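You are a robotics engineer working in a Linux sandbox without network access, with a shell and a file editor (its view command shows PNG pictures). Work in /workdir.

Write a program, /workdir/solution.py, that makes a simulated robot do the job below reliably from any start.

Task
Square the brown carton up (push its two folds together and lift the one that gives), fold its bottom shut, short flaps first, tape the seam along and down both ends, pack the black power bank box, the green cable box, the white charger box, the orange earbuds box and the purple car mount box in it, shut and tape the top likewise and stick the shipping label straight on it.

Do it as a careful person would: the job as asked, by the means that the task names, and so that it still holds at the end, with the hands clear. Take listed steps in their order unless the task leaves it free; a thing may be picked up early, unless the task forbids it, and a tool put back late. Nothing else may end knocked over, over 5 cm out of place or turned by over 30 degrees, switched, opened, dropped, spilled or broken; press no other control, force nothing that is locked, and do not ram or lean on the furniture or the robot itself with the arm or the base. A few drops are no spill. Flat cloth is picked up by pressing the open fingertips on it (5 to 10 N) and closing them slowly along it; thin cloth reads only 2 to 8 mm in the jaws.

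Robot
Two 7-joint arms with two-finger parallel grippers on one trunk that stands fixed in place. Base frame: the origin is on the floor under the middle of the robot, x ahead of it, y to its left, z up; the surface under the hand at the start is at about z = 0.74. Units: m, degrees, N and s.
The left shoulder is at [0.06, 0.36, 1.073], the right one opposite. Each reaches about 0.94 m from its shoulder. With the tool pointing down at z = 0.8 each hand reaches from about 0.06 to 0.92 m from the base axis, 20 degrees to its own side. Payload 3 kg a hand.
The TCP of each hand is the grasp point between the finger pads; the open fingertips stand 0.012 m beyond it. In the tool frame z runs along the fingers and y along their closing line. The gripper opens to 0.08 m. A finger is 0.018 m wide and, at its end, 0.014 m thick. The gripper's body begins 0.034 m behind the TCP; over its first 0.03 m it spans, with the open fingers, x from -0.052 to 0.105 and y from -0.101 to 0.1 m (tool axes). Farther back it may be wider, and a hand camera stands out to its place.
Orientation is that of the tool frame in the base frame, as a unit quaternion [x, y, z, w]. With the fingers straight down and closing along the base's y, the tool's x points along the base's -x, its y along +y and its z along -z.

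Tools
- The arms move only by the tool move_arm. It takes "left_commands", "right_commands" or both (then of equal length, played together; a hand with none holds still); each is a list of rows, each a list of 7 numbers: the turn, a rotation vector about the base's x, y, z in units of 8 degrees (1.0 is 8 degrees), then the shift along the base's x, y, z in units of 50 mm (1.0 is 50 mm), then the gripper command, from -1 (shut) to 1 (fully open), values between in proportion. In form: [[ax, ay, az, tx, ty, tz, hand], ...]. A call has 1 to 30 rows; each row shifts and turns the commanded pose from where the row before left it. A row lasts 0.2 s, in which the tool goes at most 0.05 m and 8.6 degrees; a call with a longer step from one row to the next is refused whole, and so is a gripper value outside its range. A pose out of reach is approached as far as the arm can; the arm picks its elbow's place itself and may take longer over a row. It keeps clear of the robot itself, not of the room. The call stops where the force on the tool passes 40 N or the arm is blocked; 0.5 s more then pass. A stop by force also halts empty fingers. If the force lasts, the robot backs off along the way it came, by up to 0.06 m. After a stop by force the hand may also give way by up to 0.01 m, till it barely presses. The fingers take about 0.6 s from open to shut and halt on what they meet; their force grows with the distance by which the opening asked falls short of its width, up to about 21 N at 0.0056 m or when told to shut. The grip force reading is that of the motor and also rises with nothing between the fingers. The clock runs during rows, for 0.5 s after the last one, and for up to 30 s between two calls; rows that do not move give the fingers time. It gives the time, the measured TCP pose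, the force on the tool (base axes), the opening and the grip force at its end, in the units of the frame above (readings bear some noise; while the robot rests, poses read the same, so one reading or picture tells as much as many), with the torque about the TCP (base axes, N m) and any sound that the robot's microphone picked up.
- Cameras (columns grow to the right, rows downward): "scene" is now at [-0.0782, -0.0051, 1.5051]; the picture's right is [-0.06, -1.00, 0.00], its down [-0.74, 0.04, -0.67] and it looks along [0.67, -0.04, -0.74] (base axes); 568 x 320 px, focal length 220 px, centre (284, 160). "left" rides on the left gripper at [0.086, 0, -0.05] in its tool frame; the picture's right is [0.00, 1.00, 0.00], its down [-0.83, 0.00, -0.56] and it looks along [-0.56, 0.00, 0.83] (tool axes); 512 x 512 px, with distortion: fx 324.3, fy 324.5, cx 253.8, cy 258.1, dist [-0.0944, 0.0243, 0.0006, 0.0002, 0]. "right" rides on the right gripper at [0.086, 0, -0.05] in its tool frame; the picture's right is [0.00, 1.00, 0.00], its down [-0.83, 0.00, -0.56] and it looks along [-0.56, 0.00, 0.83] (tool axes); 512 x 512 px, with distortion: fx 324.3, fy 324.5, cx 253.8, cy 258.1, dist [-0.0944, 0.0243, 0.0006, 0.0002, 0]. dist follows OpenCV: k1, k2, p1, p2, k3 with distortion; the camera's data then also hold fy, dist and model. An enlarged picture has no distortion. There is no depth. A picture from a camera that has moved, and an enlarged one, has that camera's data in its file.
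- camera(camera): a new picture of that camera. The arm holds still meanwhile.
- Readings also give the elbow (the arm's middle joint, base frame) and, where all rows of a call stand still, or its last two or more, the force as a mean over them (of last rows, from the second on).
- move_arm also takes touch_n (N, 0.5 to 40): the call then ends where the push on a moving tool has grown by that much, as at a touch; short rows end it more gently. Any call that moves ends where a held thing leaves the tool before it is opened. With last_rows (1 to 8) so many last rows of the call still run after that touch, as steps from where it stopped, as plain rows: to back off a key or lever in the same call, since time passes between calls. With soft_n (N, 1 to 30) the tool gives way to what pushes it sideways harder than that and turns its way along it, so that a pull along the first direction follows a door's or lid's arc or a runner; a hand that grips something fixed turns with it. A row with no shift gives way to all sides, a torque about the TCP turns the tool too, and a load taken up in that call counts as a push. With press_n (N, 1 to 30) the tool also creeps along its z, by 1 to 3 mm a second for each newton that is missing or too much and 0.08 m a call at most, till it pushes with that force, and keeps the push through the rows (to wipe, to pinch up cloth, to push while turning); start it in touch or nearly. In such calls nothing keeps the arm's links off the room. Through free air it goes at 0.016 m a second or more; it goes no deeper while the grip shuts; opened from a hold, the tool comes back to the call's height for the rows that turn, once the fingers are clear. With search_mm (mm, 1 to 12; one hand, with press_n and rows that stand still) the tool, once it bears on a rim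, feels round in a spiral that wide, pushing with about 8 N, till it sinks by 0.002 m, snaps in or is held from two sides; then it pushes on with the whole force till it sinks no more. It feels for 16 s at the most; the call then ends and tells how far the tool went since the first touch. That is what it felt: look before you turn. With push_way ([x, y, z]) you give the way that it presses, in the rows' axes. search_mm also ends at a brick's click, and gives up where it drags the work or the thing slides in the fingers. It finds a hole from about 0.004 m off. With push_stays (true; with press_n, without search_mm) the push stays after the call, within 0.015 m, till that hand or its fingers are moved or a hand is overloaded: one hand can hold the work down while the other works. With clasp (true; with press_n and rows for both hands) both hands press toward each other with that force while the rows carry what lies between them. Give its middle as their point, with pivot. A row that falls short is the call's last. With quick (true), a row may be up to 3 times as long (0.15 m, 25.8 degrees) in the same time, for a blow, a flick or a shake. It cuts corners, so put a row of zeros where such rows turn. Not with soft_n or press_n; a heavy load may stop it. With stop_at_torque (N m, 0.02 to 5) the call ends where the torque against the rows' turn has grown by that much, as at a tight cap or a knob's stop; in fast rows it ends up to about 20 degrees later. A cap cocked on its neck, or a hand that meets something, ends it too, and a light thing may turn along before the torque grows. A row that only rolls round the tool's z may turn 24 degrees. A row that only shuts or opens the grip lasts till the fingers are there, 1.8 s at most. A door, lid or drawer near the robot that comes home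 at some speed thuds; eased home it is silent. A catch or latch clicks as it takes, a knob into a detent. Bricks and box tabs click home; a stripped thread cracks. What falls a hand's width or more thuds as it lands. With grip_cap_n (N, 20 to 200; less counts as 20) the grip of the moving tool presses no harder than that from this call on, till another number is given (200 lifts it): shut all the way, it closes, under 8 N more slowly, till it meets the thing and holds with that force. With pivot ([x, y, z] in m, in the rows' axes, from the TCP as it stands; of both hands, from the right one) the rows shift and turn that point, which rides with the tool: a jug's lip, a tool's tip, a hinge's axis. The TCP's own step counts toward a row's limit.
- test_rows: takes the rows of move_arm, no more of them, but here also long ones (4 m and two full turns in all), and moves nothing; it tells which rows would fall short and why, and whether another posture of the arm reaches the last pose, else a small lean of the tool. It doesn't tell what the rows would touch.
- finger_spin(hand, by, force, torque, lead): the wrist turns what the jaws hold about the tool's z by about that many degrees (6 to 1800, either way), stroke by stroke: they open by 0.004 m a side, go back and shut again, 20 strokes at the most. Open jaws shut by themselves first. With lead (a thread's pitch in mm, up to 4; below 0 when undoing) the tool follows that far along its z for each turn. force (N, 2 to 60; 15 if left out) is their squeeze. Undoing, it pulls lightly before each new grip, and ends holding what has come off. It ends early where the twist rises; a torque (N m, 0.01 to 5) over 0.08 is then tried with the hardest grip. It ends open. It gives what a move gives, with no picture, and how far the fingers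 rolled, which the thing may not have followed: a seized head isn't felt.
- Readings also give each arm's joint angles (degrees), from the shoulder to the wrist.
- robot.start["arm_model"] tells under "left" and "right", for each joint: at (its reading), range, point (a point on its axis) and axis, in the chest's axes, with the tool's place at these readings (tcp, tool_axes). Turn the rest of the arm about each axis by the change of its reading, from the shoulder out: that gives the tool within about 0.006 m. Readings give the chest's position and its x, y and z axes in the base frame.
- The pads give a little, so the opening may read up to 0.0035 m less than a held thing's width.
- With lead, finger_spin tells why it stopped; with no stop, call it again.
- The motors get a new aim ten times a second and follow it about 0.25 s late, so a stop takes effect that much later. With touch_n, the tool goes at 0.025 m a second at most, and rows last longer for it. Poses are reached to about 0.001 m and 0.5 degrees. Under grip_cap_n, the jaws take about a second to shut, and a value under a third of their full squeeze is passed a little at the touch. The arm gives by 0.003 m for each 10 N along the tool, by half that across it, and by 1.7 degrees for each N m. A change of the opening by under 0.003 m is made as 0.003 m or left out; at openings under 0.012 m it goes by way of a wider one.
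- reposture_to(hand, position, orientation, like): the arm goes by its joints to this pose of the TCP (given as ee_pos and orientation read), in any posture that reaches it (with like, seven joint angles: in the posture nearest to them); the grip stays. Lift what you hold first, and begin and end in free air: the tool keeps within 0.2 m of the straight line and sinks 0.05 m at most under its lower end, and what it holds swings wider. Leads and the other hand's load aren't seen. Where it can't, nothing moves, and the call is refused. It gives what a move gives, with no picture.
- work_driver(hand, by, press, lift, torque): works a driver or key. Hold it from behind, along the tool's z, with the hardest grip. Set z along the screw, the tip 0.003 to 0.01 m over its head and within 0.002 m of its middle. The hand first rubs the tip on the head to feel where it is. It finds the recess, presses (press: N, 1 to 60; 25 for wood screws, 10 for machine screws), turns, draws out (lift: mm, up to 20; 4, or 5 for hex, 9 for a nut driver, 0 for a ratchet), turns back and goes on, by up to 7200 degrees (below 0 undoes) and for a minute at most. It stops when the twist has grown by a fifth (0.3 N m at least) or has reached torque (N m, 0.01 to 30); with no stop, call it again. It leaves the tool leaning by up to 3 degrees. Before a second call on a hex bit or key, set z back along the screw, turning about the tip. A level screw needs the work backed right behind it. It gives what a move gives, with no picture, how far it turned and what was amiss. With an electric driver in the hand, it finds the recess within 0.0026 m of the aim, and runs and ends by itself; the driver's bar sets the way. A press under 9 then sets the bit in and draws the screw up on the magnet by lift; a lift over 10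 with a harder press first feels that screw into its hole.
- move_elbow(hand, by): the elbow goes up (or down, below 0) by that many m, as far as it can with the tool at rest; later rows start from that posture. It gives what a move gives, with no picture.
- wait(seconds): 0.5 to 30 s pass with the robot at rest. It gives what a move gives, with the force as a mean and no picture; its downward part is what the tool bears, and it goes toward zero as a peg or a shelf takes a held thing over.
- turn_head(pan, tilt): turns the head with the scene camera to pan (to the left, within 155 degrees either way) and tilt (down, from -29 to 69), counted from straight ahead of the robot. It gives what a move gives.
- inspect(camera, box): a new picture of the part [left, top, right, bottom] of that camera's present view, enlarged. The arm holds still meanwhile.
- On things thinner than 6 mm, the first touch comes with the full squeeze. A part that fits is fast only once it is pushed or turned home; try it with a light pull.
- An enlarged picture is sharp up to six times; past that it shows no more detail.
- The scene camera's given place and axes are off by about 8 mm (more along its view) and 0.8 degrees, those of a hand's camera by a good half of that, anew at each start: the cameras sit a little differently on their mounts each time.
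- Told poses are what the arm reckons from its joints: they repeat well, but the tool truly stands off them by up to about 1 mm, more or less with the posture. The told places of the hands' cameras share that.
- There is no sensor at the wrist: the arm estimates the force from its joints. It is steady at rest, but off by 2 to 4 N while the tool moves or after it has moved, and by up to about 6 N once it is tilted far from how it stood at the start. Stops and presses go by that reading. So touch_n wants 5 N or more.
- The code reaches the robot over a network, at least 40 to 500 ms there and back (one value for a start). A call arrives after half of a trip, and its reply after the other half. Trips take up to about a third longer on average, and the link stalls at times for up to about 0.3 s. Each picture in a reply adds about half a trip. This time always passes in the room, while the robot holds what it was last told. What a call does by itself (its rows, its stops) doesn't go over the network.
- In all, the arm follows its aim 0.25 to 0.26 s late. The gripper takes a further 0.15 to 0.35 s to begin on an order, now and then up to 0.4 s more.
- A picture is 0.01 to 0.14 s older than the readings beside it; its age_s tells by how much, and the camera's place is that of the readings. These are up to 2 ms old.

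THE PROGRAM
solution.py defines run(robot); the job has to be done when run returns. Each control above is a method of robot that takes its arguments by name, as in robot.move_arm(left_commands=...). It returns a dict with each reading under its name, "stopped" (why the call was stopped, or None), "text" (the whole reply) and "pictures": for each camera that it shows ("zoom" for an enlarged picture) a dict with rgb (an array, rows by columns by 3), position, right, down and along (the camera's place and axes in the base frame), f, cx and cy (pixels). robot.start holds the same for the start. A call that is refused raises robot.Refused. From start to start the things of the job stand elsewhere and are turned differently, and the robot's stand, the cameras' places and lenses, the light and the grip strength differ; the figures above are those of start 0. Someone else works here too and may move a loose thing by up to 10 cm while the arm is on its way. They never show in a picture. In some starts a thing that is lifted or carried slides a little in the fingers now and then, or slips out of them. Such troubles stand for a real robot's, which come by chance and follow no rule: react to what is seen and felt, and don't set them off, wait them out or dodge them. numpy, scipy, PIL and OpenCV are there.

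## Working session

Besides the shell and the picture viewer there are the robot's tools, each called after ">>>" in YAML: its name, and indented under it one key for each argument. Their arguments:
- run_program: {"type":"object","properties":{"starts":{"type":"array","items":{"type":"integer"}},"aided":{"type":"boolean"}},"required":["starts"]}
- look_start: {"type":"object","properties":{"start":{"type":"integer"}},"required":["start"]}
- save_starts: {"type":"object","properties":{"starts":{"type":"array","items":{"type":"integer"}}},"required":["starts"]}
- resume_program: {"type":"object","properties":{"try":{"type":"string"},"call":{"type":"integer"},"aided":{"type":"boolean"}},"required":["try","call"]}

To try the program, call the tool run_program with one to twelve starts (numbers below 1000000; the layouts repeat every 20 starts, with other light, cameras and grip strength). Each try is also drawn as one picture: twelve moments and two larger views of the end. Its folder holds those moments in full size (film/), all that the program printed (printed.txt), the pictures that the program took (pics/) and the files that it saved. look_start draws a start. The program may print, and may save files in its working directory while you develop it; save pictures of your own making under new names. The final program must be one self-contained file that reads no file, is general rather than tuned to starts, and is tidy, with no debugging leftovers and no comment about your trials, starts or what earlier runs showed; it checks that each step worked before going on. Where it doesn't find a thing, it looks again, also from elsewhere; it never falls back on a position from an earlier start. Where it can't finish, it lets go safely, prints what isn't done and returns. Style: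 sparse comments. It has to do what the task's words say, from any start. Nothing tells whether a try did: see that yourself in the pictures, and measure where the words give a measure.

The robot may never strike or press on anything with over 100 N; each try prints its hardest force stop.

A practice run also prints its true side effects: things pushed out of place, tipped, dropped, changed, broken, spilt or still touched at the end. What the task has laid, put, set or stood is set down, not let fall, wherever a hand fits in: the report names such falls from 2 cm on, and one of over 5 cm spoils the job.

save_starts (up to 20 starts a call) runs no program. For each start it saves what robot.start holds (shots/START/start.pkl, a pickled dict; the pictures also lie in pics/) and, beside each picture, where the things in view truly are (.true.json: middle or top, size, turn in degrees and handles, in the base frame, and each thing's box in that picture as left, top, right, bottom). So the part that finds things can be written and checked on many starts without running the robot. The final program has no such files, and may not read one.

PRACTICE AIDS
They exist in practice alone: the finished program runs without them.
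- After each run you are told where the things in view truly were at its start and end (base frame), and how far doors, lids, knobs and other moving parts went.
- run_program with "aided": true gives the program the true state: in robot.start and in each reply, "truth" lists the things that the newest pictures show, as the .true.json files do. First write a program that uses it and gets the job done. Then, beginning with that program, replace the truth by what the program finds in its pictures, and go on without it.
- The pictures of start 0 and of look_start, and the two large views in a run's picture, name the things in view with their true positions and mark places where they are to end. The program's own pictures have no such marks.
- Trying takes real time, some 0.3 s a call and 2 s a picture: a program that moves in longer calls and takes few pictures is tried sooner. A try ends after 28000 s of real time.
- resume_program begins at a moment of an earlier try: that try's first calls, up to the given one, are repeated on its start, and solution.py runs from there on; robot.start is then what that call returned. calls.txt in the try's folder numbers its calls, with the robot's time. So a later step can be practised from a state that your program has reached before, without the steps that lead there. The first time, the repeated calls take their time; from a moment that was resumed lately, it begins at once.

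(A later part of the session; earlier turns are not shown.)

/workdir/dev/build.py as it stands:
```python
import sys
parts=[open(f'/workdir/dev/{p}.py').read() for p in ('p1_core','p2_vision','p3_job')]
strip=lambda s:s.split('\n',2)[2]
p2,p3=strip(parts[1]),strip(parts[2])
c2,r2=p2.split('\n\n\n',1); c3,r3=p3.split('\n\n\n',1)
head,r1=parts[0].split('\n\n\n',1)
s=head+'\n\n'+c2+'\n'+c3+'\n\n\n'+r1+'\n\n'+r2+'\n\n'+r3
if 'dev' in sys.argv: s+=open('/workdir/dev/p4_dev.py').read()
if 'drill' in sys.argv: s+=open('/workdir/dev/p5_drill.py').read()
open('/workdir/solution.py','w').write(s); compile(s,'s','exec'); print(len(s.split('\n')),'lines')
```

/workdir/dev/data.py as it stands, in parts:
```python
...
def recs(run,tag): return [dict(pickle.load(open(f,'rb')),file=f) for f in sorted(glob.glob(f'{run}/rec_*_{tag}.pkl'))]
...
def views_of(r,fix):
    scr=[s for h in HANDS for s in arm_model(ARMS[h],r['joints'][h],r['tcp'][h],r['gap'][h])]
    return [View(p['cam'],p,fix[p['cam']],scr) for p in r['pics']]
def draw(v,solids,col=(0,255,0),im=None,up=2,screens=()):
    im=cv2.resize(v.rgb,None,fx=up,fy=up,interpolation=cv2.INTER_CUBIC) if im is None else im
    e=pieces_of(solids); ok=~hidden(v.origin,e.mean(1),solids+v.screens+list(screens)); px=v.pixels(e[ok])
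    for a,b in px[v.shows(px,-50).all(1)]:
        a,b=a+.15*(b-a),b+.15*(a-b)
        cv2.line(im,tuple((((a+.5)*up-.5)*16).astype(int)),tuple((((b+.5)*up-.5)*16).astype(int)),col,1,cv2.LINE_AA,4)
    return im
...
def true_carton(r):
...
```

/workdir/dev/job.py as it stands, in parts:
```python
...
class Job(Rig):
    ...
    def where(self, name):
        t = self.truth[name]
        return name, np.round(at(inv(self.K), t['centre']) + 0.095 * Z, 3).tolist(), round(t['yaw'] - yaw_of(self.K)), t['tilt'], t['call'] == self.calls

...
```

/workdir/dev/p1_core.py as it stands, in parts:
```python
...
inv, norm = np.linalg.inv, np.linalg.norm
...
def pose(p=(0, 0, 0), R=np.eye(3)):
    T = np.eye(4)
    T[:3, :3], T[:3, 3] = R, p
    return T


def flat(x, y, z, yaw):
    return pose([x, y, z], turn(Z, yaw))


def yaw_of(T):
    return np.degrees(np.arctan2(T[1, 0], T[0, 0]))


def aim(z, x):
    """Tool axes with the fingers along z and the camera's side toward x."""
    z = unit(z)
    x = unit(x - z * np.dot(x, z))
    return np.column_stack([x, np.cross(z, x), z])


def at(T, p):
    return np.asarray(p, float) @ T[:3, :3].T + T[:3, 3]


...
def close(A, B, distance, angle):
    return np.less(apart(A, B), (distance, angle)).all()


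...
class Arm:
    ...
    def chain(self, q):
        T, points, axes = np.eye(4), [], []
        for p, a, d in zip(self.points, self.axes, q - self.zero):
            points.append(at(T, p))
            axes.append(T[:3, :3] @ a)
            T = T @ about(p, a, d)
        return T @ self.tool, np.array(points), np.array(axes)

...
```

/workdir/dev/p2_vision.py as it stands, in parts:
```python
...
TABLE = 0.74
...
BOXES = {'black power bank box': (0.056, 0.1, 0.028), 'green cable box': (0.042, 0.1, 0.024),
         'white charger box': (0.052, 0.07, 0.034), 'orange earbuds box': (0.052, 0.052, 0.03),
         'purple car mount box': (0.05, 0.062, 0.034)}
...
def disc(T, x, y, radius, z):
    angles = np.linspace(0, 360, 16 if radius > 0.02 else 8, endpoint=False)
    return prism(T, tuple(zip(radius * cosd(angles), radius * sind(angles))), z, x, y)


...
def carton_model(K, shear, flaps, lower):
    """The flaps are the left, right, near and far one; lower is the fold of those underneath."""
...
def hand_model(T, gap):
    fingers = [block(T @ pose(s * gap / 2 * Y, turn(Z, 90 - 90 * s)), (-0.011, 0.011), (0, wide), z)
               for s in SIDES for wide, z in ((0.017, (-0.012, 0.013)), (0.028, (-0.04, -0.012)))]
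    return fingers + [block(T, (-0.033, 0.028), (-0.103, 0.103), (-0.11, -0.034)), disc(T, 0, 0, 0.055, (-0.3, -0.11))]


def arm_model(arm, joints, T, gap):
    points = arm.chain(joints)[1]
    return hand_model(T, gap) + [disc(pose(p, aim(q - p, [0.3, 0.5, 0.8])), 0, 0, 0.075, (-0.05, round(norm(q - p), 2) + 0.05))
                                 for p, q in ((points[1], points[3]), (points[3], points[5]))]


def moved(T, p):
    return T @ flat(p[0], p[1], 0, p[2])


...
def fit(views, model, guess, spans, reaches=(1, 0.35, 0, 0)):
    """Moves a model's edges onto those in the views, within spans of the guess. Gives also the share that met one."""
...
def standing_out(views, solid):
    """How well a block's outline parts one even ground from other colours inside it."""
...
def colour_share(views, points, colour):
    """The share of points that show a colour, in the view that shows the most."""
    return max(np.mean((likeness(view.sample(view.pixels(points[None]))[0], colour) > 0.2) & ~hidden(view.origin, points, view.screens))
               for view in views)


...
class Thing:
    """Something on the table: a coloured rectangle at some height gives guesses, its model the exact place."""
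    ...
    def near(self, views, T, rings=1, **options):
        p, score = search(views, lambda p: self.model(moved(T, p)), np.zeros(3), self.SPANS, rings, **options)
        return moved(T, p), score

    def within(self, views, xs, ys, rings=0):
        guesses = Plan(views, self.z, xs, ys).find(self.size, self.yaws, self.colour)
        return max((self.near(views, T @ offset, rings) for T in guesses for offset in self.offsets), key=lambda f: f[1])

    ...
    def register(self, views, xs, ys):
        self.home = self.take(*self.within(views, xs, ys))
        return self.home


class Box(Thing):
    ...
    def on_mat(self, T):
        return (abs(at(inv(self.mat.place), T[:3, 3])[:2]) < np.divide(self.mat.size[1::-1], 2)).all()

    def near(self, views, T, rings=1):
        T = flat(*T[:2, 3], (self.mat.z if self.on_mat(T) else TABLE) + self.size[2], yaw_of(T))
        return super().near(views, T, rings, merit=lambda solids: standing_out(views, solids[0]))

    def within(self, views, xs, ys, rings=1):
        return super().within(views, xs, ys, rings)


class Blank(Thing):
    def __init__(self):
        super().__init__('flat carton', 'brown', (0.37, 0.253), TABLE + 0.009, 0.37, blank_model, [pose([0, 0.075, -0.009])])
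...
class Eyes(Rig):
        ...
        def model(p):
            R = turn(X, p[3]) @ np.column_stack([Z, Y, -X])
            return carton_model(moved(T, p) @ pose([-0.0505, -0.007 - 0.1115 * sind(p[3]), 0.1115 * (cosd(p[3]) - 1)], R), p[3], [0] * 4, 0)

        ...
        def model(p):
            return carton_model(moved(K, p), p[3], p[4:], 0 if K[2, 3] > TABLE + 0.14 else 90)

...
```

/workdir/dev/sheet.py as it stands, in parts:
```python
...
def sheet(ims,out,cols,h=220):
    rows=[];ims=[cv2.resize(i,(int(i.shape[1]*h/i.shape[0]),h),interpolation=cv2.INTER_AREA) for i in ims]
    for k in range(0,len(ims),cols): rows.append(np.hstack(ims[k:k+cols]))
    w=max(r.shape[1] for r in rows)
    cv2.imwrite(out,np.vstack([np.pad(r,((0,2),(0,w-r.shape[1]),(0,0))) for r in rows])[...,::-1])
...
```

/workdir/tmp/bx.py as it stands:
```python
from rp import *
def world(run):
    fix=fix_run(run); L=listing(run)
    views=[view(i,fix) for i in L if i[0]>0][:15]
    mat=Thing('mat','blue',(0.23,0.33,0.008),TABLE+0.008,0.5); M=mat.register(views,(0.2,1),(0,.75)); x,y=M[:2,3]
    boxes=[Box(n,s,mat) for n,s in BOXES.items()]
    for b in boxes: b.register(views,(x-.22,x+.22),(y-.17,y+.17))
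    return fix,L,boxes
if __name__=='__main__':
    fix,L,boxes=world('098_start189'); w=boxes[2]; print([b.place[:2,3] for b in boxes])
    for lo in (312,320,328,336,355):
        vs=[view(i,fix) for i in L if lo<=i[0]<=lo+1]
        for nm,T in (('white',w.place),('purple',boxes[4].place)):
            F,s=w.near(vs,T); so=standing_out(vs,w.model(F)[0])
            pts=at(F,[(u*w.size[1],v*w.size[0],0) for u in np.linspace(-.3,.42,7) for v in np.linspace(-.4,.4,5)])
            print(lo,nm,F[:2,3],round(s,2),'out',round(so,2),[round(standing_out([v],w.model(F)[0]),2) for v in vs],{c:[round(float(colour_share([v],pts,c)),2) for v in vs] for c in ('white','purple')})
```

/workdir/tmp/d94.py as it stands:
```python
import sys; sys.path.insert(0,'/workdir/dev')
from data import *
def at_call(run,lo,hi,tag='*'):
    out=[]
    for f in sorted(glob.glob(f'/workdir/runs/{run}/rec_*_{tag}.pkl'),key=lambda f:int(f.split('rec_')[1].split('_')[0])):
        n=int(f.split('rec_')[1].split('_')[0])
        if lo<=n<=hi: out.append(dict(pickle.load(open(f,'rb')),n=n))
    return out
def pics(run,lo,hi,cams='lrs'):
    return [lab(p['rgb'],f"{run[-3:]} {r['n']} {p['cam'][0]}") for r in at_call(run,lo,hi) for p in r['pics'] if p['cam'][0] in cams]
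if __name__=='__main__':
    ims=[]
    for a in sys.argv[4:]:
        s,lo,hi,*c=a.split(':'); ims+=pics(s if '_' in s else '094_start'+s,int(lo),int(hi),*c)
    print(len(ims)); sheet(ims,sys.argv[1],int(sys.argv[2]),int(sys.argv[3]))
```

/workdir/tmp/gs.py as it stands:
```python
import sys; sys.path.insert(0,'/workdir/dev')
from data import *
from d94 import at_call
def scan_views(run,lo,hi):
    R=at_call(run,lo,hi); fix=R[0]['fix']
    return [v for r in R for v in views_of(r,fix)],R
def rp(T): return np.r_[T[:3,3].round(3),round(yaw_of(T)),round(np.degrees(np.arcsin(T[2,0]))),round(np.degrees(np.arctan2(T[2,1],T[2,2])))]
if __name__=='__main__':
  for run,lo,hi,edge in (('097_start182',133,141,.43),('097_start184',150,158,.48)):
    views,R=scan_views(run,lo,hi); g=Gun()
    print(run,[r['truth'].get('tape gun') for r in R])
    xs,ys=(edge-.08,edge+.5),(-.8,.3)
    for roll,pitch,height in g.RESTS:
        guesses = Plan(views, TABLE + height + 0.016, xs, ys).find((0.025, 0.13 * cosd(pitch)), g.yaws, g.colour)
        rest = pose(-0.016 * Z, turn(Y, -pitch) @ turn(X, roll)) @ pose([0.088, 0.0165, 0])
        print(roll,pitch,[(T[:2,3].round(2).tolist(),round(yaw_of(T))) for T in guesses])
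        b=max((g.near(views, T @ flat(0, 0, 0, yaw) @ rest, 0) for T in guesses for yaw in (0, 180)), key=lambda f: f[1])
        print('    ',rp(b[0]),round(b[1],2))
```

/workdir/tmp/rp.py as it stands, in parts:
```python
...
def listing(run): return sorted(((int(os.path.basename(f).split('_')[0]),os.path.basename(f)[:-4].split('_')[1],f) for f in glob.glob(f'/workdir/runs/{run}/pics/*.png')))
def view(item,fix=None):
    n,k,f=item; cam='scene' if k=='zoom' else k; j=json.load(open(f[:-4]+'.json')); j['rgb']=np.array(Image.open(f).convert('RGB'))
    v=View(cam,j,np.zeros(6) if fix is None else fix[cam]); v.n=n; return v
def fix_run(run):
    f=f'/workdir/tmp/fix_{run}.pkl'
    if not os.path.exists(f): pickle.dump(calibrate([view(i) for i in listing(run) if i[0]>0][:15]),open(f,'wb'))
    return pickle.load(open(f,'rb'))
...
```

View /workdir/tmp/o2.png

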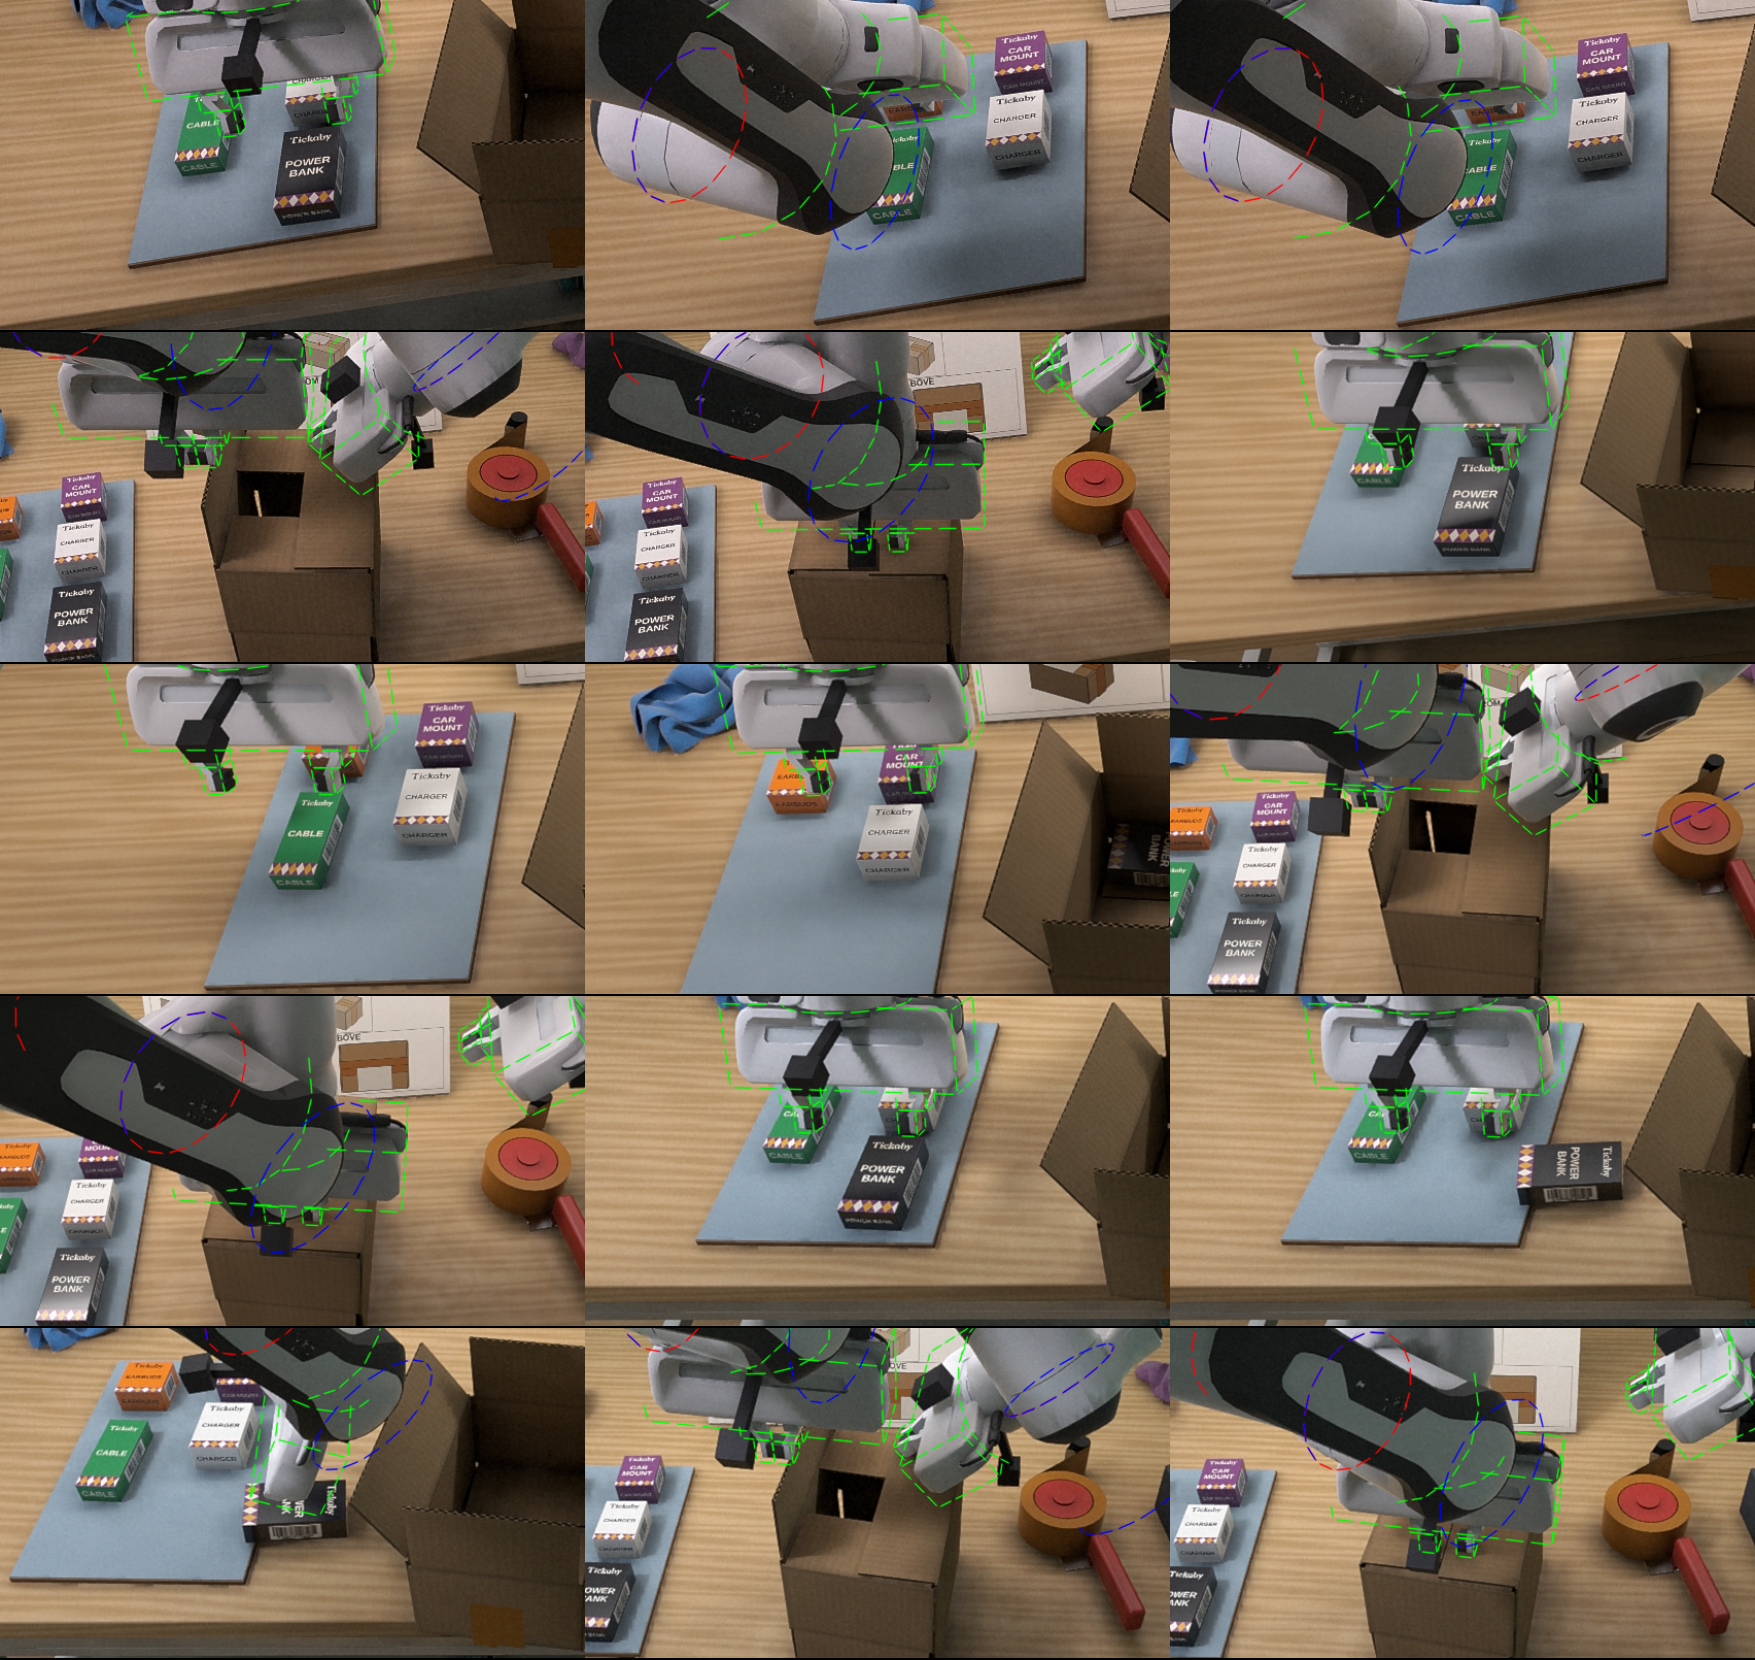

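```bash
cd /workdir; python3 - <<'E'
p='dev/p2_vision.py'; s=open(p).read()
old=s[s.index("def arm_model("):s.index("def moved(")]
new='''def arm_model(arm, joints, T, gap):
    _, points, axes = arm.chain(joints)
    links = ((points[1], points[3], 0.075), (points[3], points[5], 0.075), (points[5], points[5] - 0.07 * np.sign(points[0, 1]) * axes[5], 0.05))
    return hand_model(T, gap) + [disc(pose(p, aim(q - p, [0.3, 0.5, 0.8])), 0, 0, radius, (-0.05, round(norm(q - p), 2) + 0.05))
                                 for p, q, radius in links]


'''
s=s.replace(old,new)
old=s[s.index("    def near(self, views, T, rings=1):\n        T = flat(*T[:2, 3], (self.mat.z"):s.index("    def within(self, views, xs, ys, rings=1):")]
new='''    def near(self, views, T, rings=1):
        def merit(solids):
            top = at(solids[0][0], list(product(*np.outer(self.size[1::-1], np.linspace(-0.3, 0.3, 5)), [self.size[2] / 2])))
            foreign = max(colour_share(views, top, colour) for colour in {'green', 'orange', 'purple'} - {self.colour})
            return standing_out(views, solids[0]) - max(0, 2 * foreign - 0.4)

        T = flat(*T[:2, 3], (self.mat.z if self.on_mat(T) else TABLE) + self.size[2], yaw_of(T))
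        return super().near(views, T, rings, merit=merit)

'''
s=s.replace(old,new)
open(p,'w').write(s)
E
cd tmp; cat > am.py <<'E'
from gs import *
ims=[]
for run in ('097_start176','096_start166'):
    R=recs('/workdir/runs/'+run,'see_held_gun')[:2]+recs('/workdir/runs/'+run,'see_carton')[2:3]+recs('/workdir/runs/'+run,'see')[:1]+recs('/workdir/runs/'+run,'is_still_there')[:1]+recs('/workdir/runs/'+run,'see_tube')[:1]
    for r in R:
        v=[v for v in views_of(r,r['fix']) if v.camera=='scene'][0]; scr=v.screens; v.screens=[]
        im=draw(v,scr,up=1); n=len(scr)//2
        im=draw(v,[scr[n-1],scr[-1]],(255,0,0),im,up=1)
        ims.append(im)
sheet(ims,'o2.png',3,330)
E
python3 am.py
cat > bc.py <<'E'
from gs import *
def top_of(T,size): return at(T,list(product(*np.outer(size[1::-1], np.linspace(-0.3, 0.3, 5)),[0])))
rows=[]
for d in sorted(glob.glob('/workdir/runs/09[3467]_start*')):
    for r in recs(d,'see'):
        if r['pics'][0]['cam']!='left' or len(r['pics'])!=2: continue
        vs=views_of(r,r['fix'])
        for name,size in BOXES.items():
            t=r['truth'].get(name)
            if t and 'centre' in t and abs(t['centre'][2]-(.748+size[2]/2))<.002 and t['centre'][1]>.2 and norm(np.array(t['centre'][:2])-r['tcp']['left'][:2,3])<.03:
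                T=flat(*t['centre'][:2],.748+size[2],t['yaw']+90)
                rows.append((d[-7:],name.split()[0],[colour_share(vs,top_of(T,size),c) for c in ('green','orange','purple')]))
for c in ('black','green','white','orange','purple'):
    S=np.array([s for _,n,s in rows if n==c]); print(c,len(S),'max',S.max(0).round(2),'p90',np.percentile(S,90,axis=0).round(2),'min',S.min(0).round(2))
E
python3 bc.py; python3 bx.py
```

```text
black 32 max [0. 0. 0.] p90 [0. 0. 0.] min [0. 0. 0.]
green 55 max [1. 0. 0.] p90 [1. 0. 0.] min [0.84 0.   0.  ]
white 32 max [0. 0. 0.] p90 [0. 0. 0.] min [0. 0. 0.]
orange 45 max [0. 1. 0.] p90 [0. 1. 0.] min [0.   0.76 0.  ]
purple 41 max [0. 0. 1.] p90 [0. 0. 1.] min [0.   0.   0.76]
[array([0.4843, 0.3926]), array([0.5636, 0.5061]), array([0.6023, 0.3983]), array([0.6782, 0.5117]), array([0.6981, 0.4032])]
312 white [0.6027 0.399 ] 0.97 out 0.38 [np.float64(0.83), np.float64(-0.06)] {'white': [0.97, 0.0], 'purple': [0.0, 0.0]}
312 purple [0.6723 0.4007] 0.48 out 0.11 [np.float64(0.25), np.float64(-0.03)] {'white': [0.29, 0.17], 'purple': [0.34, 0.06]}
320 white [0.6028 0.3986] 1.04 out 0.39 [np.float64(0.84), np.float64(-0.06)] {'white': [1.0, 0.2], 'purple': [0.0, 0.0]}
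320 purple [0.6722 0.4029] 0.47 out 0.12 [np.float64(0.24), np.float64(-0.01)] {'white': [0.26, 0.14], 'purple': [0.34, 0.11]}
328 white [0.6026 0.3986] 1.02 out 0.4 [np.float64(0.83), np.float64(-0.04)] {'white': [0.97, 0.23], 'purple': [0.0, 0.0]}
328 purple [0.6722 0.403 ] 0.48 out 0.11 [np.float64(0.22), np.float64(0.0)] {'white': [0.26, 0.09], 'purple': [0.34, 0.2]}
336 white [0.6029 0.3988] 1.02 out 0.37 [np.float64(0.84), np.float64(-0.1)] {'white': [1.0, 0.4], 'purple': [0.0, 0.0]}
336 purple [0.6723 0.4031] 0.25 out 0.13 [np.float64(0.22), np.float64(0.03)] {'white': [0.26, 0.0], 'purple': [0.34, 0.34]}
355 white [0.6028 0.3987] 1.45 out 0.69 [np.float64(0.84), np.float64(0.54)] {'white': [0.97, 0.91], 'purple': [0.0, 0.0]}
355 purple [0.6724 0.4006] 0.23 out 0.17 [np.float64(0.25), np.float64(0.08)] {'white': [0.29, 0.0], 'purple': [0.31, 0.37]}
```

View /workdir/tmp/o2.png

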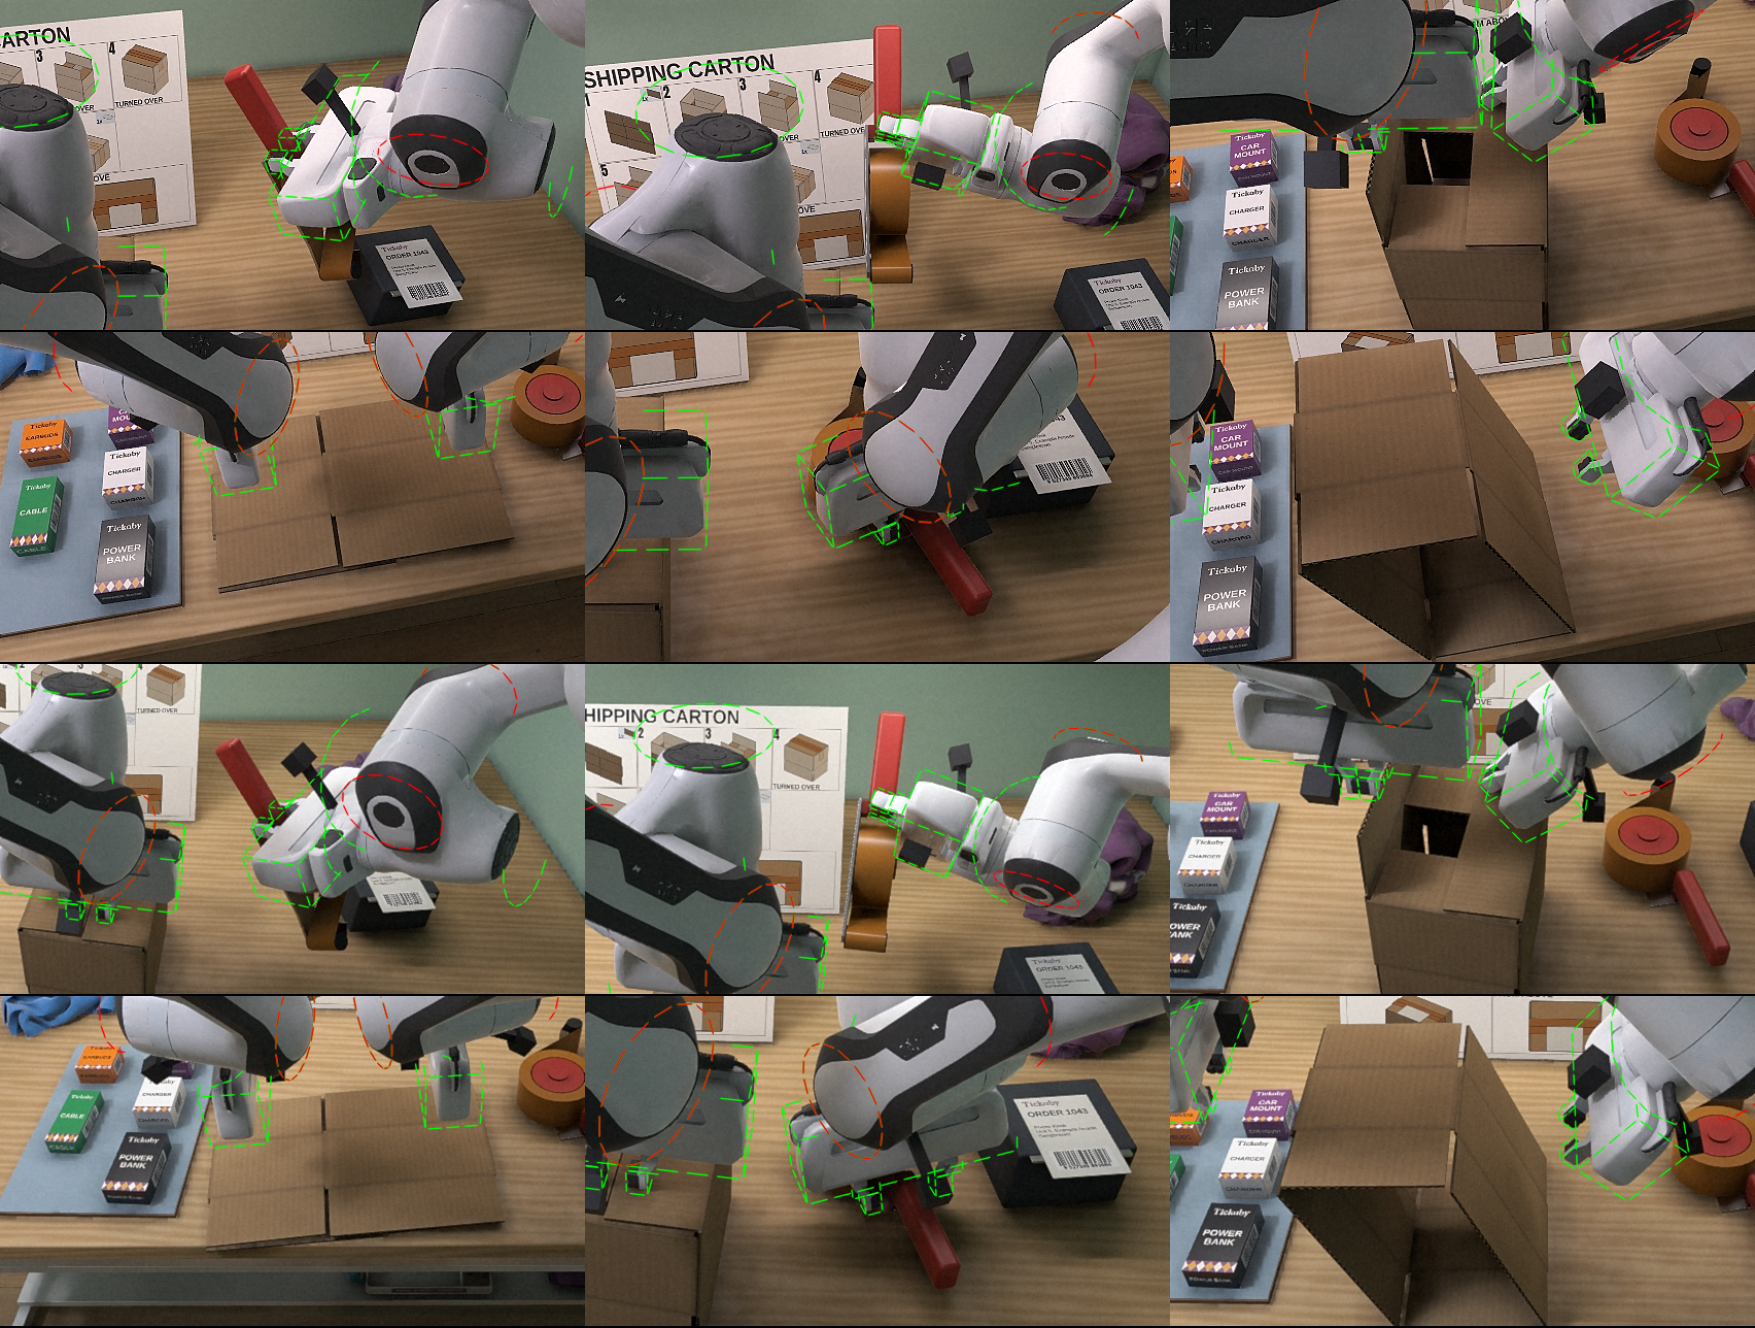

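```bash
cd /workdir/tmp; cat > rg.py <<'E'
from gs import *
import rp as RP
from multiprocessing import Pool
def top_of(T,size): return at(T,list(product(*np.outer(size[1::-1], np.linspace(-0.3, 0.3, 5)),[0])))
def both(r):
    new=views_of(r,r['fix']); old=views_of(r,r['fix'])
    for v in old: n=len(v.screens)//2; v.screens=v.screens[:n-1]+v.screens[n:-1]
    return old,new
def survey(run):
    fix=RP.fix_run(run); views=[RP.view(i,fix) for i in RP.listing(run) if i[0]>0][:15]
    mat=Thing('mat','blue',(0.23,0.33,0.008),TABLE+0.008,0.5); M=mat.register(views,(0.2,1),(0,.75)); x,y=M[:2,3]; out=[]
    for n,s in BOXES.items():
        b=Box(n,s,mat); T,sc=b.within(views,(x-.22,x+.22),(y-.17,y+.17))
        out.append(f"{sc:.2f}/{max(colour_share(views,top_of(T,s),c) for c in {'green','orange','purple'}-{b.colour}):.2f} {at(inv(M),T[:3,3])[:2].round(3)}")
    return run[-3:]+' '+' '.join(out)
def others(d):
    out=[]
    for r in recs(d,'is_still_there')[:8]:
        h=r['pics'][0]['cam']; name=min(r['places'],key=lambda k:norm(r['places'][k][:2,3]-r['tcp'][h][:2,3]) if r['places'][k] is not None and (k in BOXES or k=='tape gun') else 9)
        T=r['places'][name]; model=gun_model if name=='tape gun' else partial(box_model,size=BOXES[name]); res=[]
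        for vs in both(r):
            p,sh=fit(vs,lambda p:model(moved(T,p)),np.zeros(3),(.008,.006,4)); res.append((sh,sh>.48 and close(moved(T,p),T,.007,6)))
        out.append(('still '+name.split()[0],res[0][0],res[1][0],res[0][1],res[1][1]))
    for r in recs(d,'see_carton')[:14]:
        K,fl=true_carton(r)
        if K is None: continue
        fl=np.where(np.isnan(fl),r.get('flaps',[90]*4),fl); res=[]
        for vs in both(r):
            p,sh=fit(vs,lambda p:carton_model(moved(K,p),p[3],p[4:],0 if K[2,3]>TABLE+.14 else 90),np.r_[0,0,0,0,fl],(0.02, 0.02, 6, 3, 12, 12, 12, 12)); res.append((sh,norm(p[:2])<.005))
        out.append(('carton',res[0][0],res[1][0],res[0][1],res[1][1]))
    return out
if __name__=='__main__':
  with Pool(2) as p:
    for l in p.map(survey,[f'098_start{s}' for s in range(188,200)]): print(l)
    R=sum(p.map(others,sorted(glob.glob('/workdir/runs/094_start*'))[:8]+[f'/workdir/runs/097_start{s}' for s in (178,181,185,187)]),[])
  for k in sorted({r[0] for r in R}):
    A=np.array([r[1:] for r in R if r[0]==k],float); print(k,len(A),'mean',A.mean(0).round(2),'worst change',(A[:,1]-A[:,0]).min().round(2))
E
time OMP_NUM_THREADS=1 python3 rg.py
```

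```text
188 1.57/0.00 [-0.1   -0.055] 1.58/0.00 [-0.015  0.055] 1.38/0.00 [ 0.019 -0.055] 1.52/0.00 [0.1   0.055] 1.39/0.00 [ 0.115 -0.055]
189 1.51/0.00 [-0.1   -0.053] 1.50/0.00 [-0.014  0.056] 1.41/0.00 [ 0.018 -0.054] 1.33/0.00 [0.1   0.056] 1.25/0.00 [ 0.114 -0.054]
190 1.51/0.00 [-0.1   -0.055] 1.68/0.00 [-0.015  0.055] 1.48/0.00 [ 0.019 -0.054] 1.57/0.00 [0.1   0.055] 1.40/0.00 [ 0.115 -0.054]
191 1.56/0.00 [-0.1   -0.055] 1.53/0.00 [-0.015  0.055] 1.42/0.00 [ 0.018 -0.055] 1.43/0.00 [0.099 0.055] 1.23/0.00 [ 0.114 -0.055]
192 1.55/0.00 [-0.1   -0.055] 1.47/0.00 [-0.014  0.055] 1.47/0.00 [ 0.019 -0.055] 1.54/0.00 [0.101 0.055] 1.37/0.00 [ 0.115 -0.055]
193 1.53/0.00 [-0.101 -0.055] 1.69/0.00 [-0.015  0.055] 1.50/0.00 [ 0.018 -0.055] 1.58/0.00 [0.1   0.055] 1.42/0.00 [ 0.115 -0.055]
194 1.42/0.00 [-0.099 -0.053] 1.44/0.00 [-0.014  0.056] 1.37/0.00 [ 0.019 -0.053] 1.28/0.00 [0.1   0.055] 1.24/0.00 [ 0.115 -0.054]
195 1.48/0.00 [-0.101 -0.053] 1.41/0.00 [-0.015  0.056] 1.34/0.00 [ 0.017 -0.054] 1.13/0.00 [0.099 0.055] 1.05/0.00 [ 0.113 -0.055]
196 1.45/0.00 [-0.101 -0.055] 1.63/0.00 [-0.016  0.055] 1.50/0.00 [ 0.018 -0.055] 1.57/0.00 [0.099 0.055] 1.41/0.00 [ 0.114 -0.055]
197 1.46/0.00 [-0.098 -0.055] 1.65/0.00 [-0.013  0.055] 1.46/0.00 [ 0.021 -0.055] 1.54/0.00 [0.102 0.055] 1.37/0.00 [ 0.117 -0.054]
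198 1.61/0.00 [-0.1   -0.055] 1.61/0.00 [-0.015  0.055] 1.37/0.00 [ 0.018 -0.055] 1.43/0.00 [0.1   0.055] 1.12/0.00 [ 0.115 -0.055]
199 1.57/0.00 [-0.101 -0.055] 1.55/0.00 [-0.015  0.055] 1.50/0.00 [ 0.018 -0.055] 1.56/0.00 [0.1   0.055] 1.39/0.00 [ 0.115 -0.055]
carton 152 mean [0.61 0.61 0.89 0.89] worst change -0.03
still black 9 mean [0.8 0.8 1.  1. ] worst change 0.0
still green 8 mean [0.64 0.67 0.88 1.  ] worst change 0.0
still orange 5 mean [0.47 0.49 0.4  0.4 ] worst change -0.0
still purple 6 mean [0.53 0.51 0.67 0.5 ] worst change -0.09
still tape 35 mean [0.66 0.67 0.97 1.  ] worst change -0.01
still white 5 mean [0.73 0.73 1.   1.  ] worst change 0.0
real	1m26.953s
user	2m43.461s
sys	0m2.100s
```

```bash
cd /workdir && ls old | tail -8 && python3 dev/build.py && diff old/sol_098_tidy.py solution.py; wc -l solution.py
```

```text
p3_096.py
p3_097.py
p3_098.py
p5_094.py
sol_096_tidy.py
sol_097_tidy.py
sol_098_tidy.py
v090
1755 lines
496,498c496,499
<     points = arm.chain(joints)[1]
<     return hand_model(T, gap) + [disc(pose(p, aim(q - p, [0.3, 0.5, 0.8])), 0, 0, 0.075, (-0.05, round(norm(q - p), 2) + 0.05))
<                                  for p, q in ((points[1], points[3]), (points[3], points[5]))]
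---
>     _, points, axes = arm.chain(joints)
>     links = ((points[1], points[3], 0.075), (points[3], points[5], 0.075), (points[5], points[5] - 0.07 * np.sign(points[0, 1]) * axes[5], 0.05))
>     return hand_model(T, gap) + [disc(pose(p, aim(q - p, [0.3, 0.5, 0.8])), 0, 0, radius, (-0.05, round(norm(q - p), 2) + 0.05))
>                                  for p, q, radius in links]
724a726,730
>         def merit(solids):
>             top = at(solids[0][0], list(product(*np.outer(self.size[1::-1], np.linspace(-0.3, 0.3, 5)), [self.size[2] / 2])))
>             foreign = max(colour_share(views, top, colour) for colour in {'green', 'orange', 'purple'} - {self.colour})
>             return standing_out(views, solids[0]) - max(0, 2 * foreign - 0.4)
> 
726c732
<         return super().near(views, T, rings, merit=lambda solids: standing_out(views, solids[0]))
---
>         return super().near(views, T, rings, merit=merit)
1754 solution.py
```

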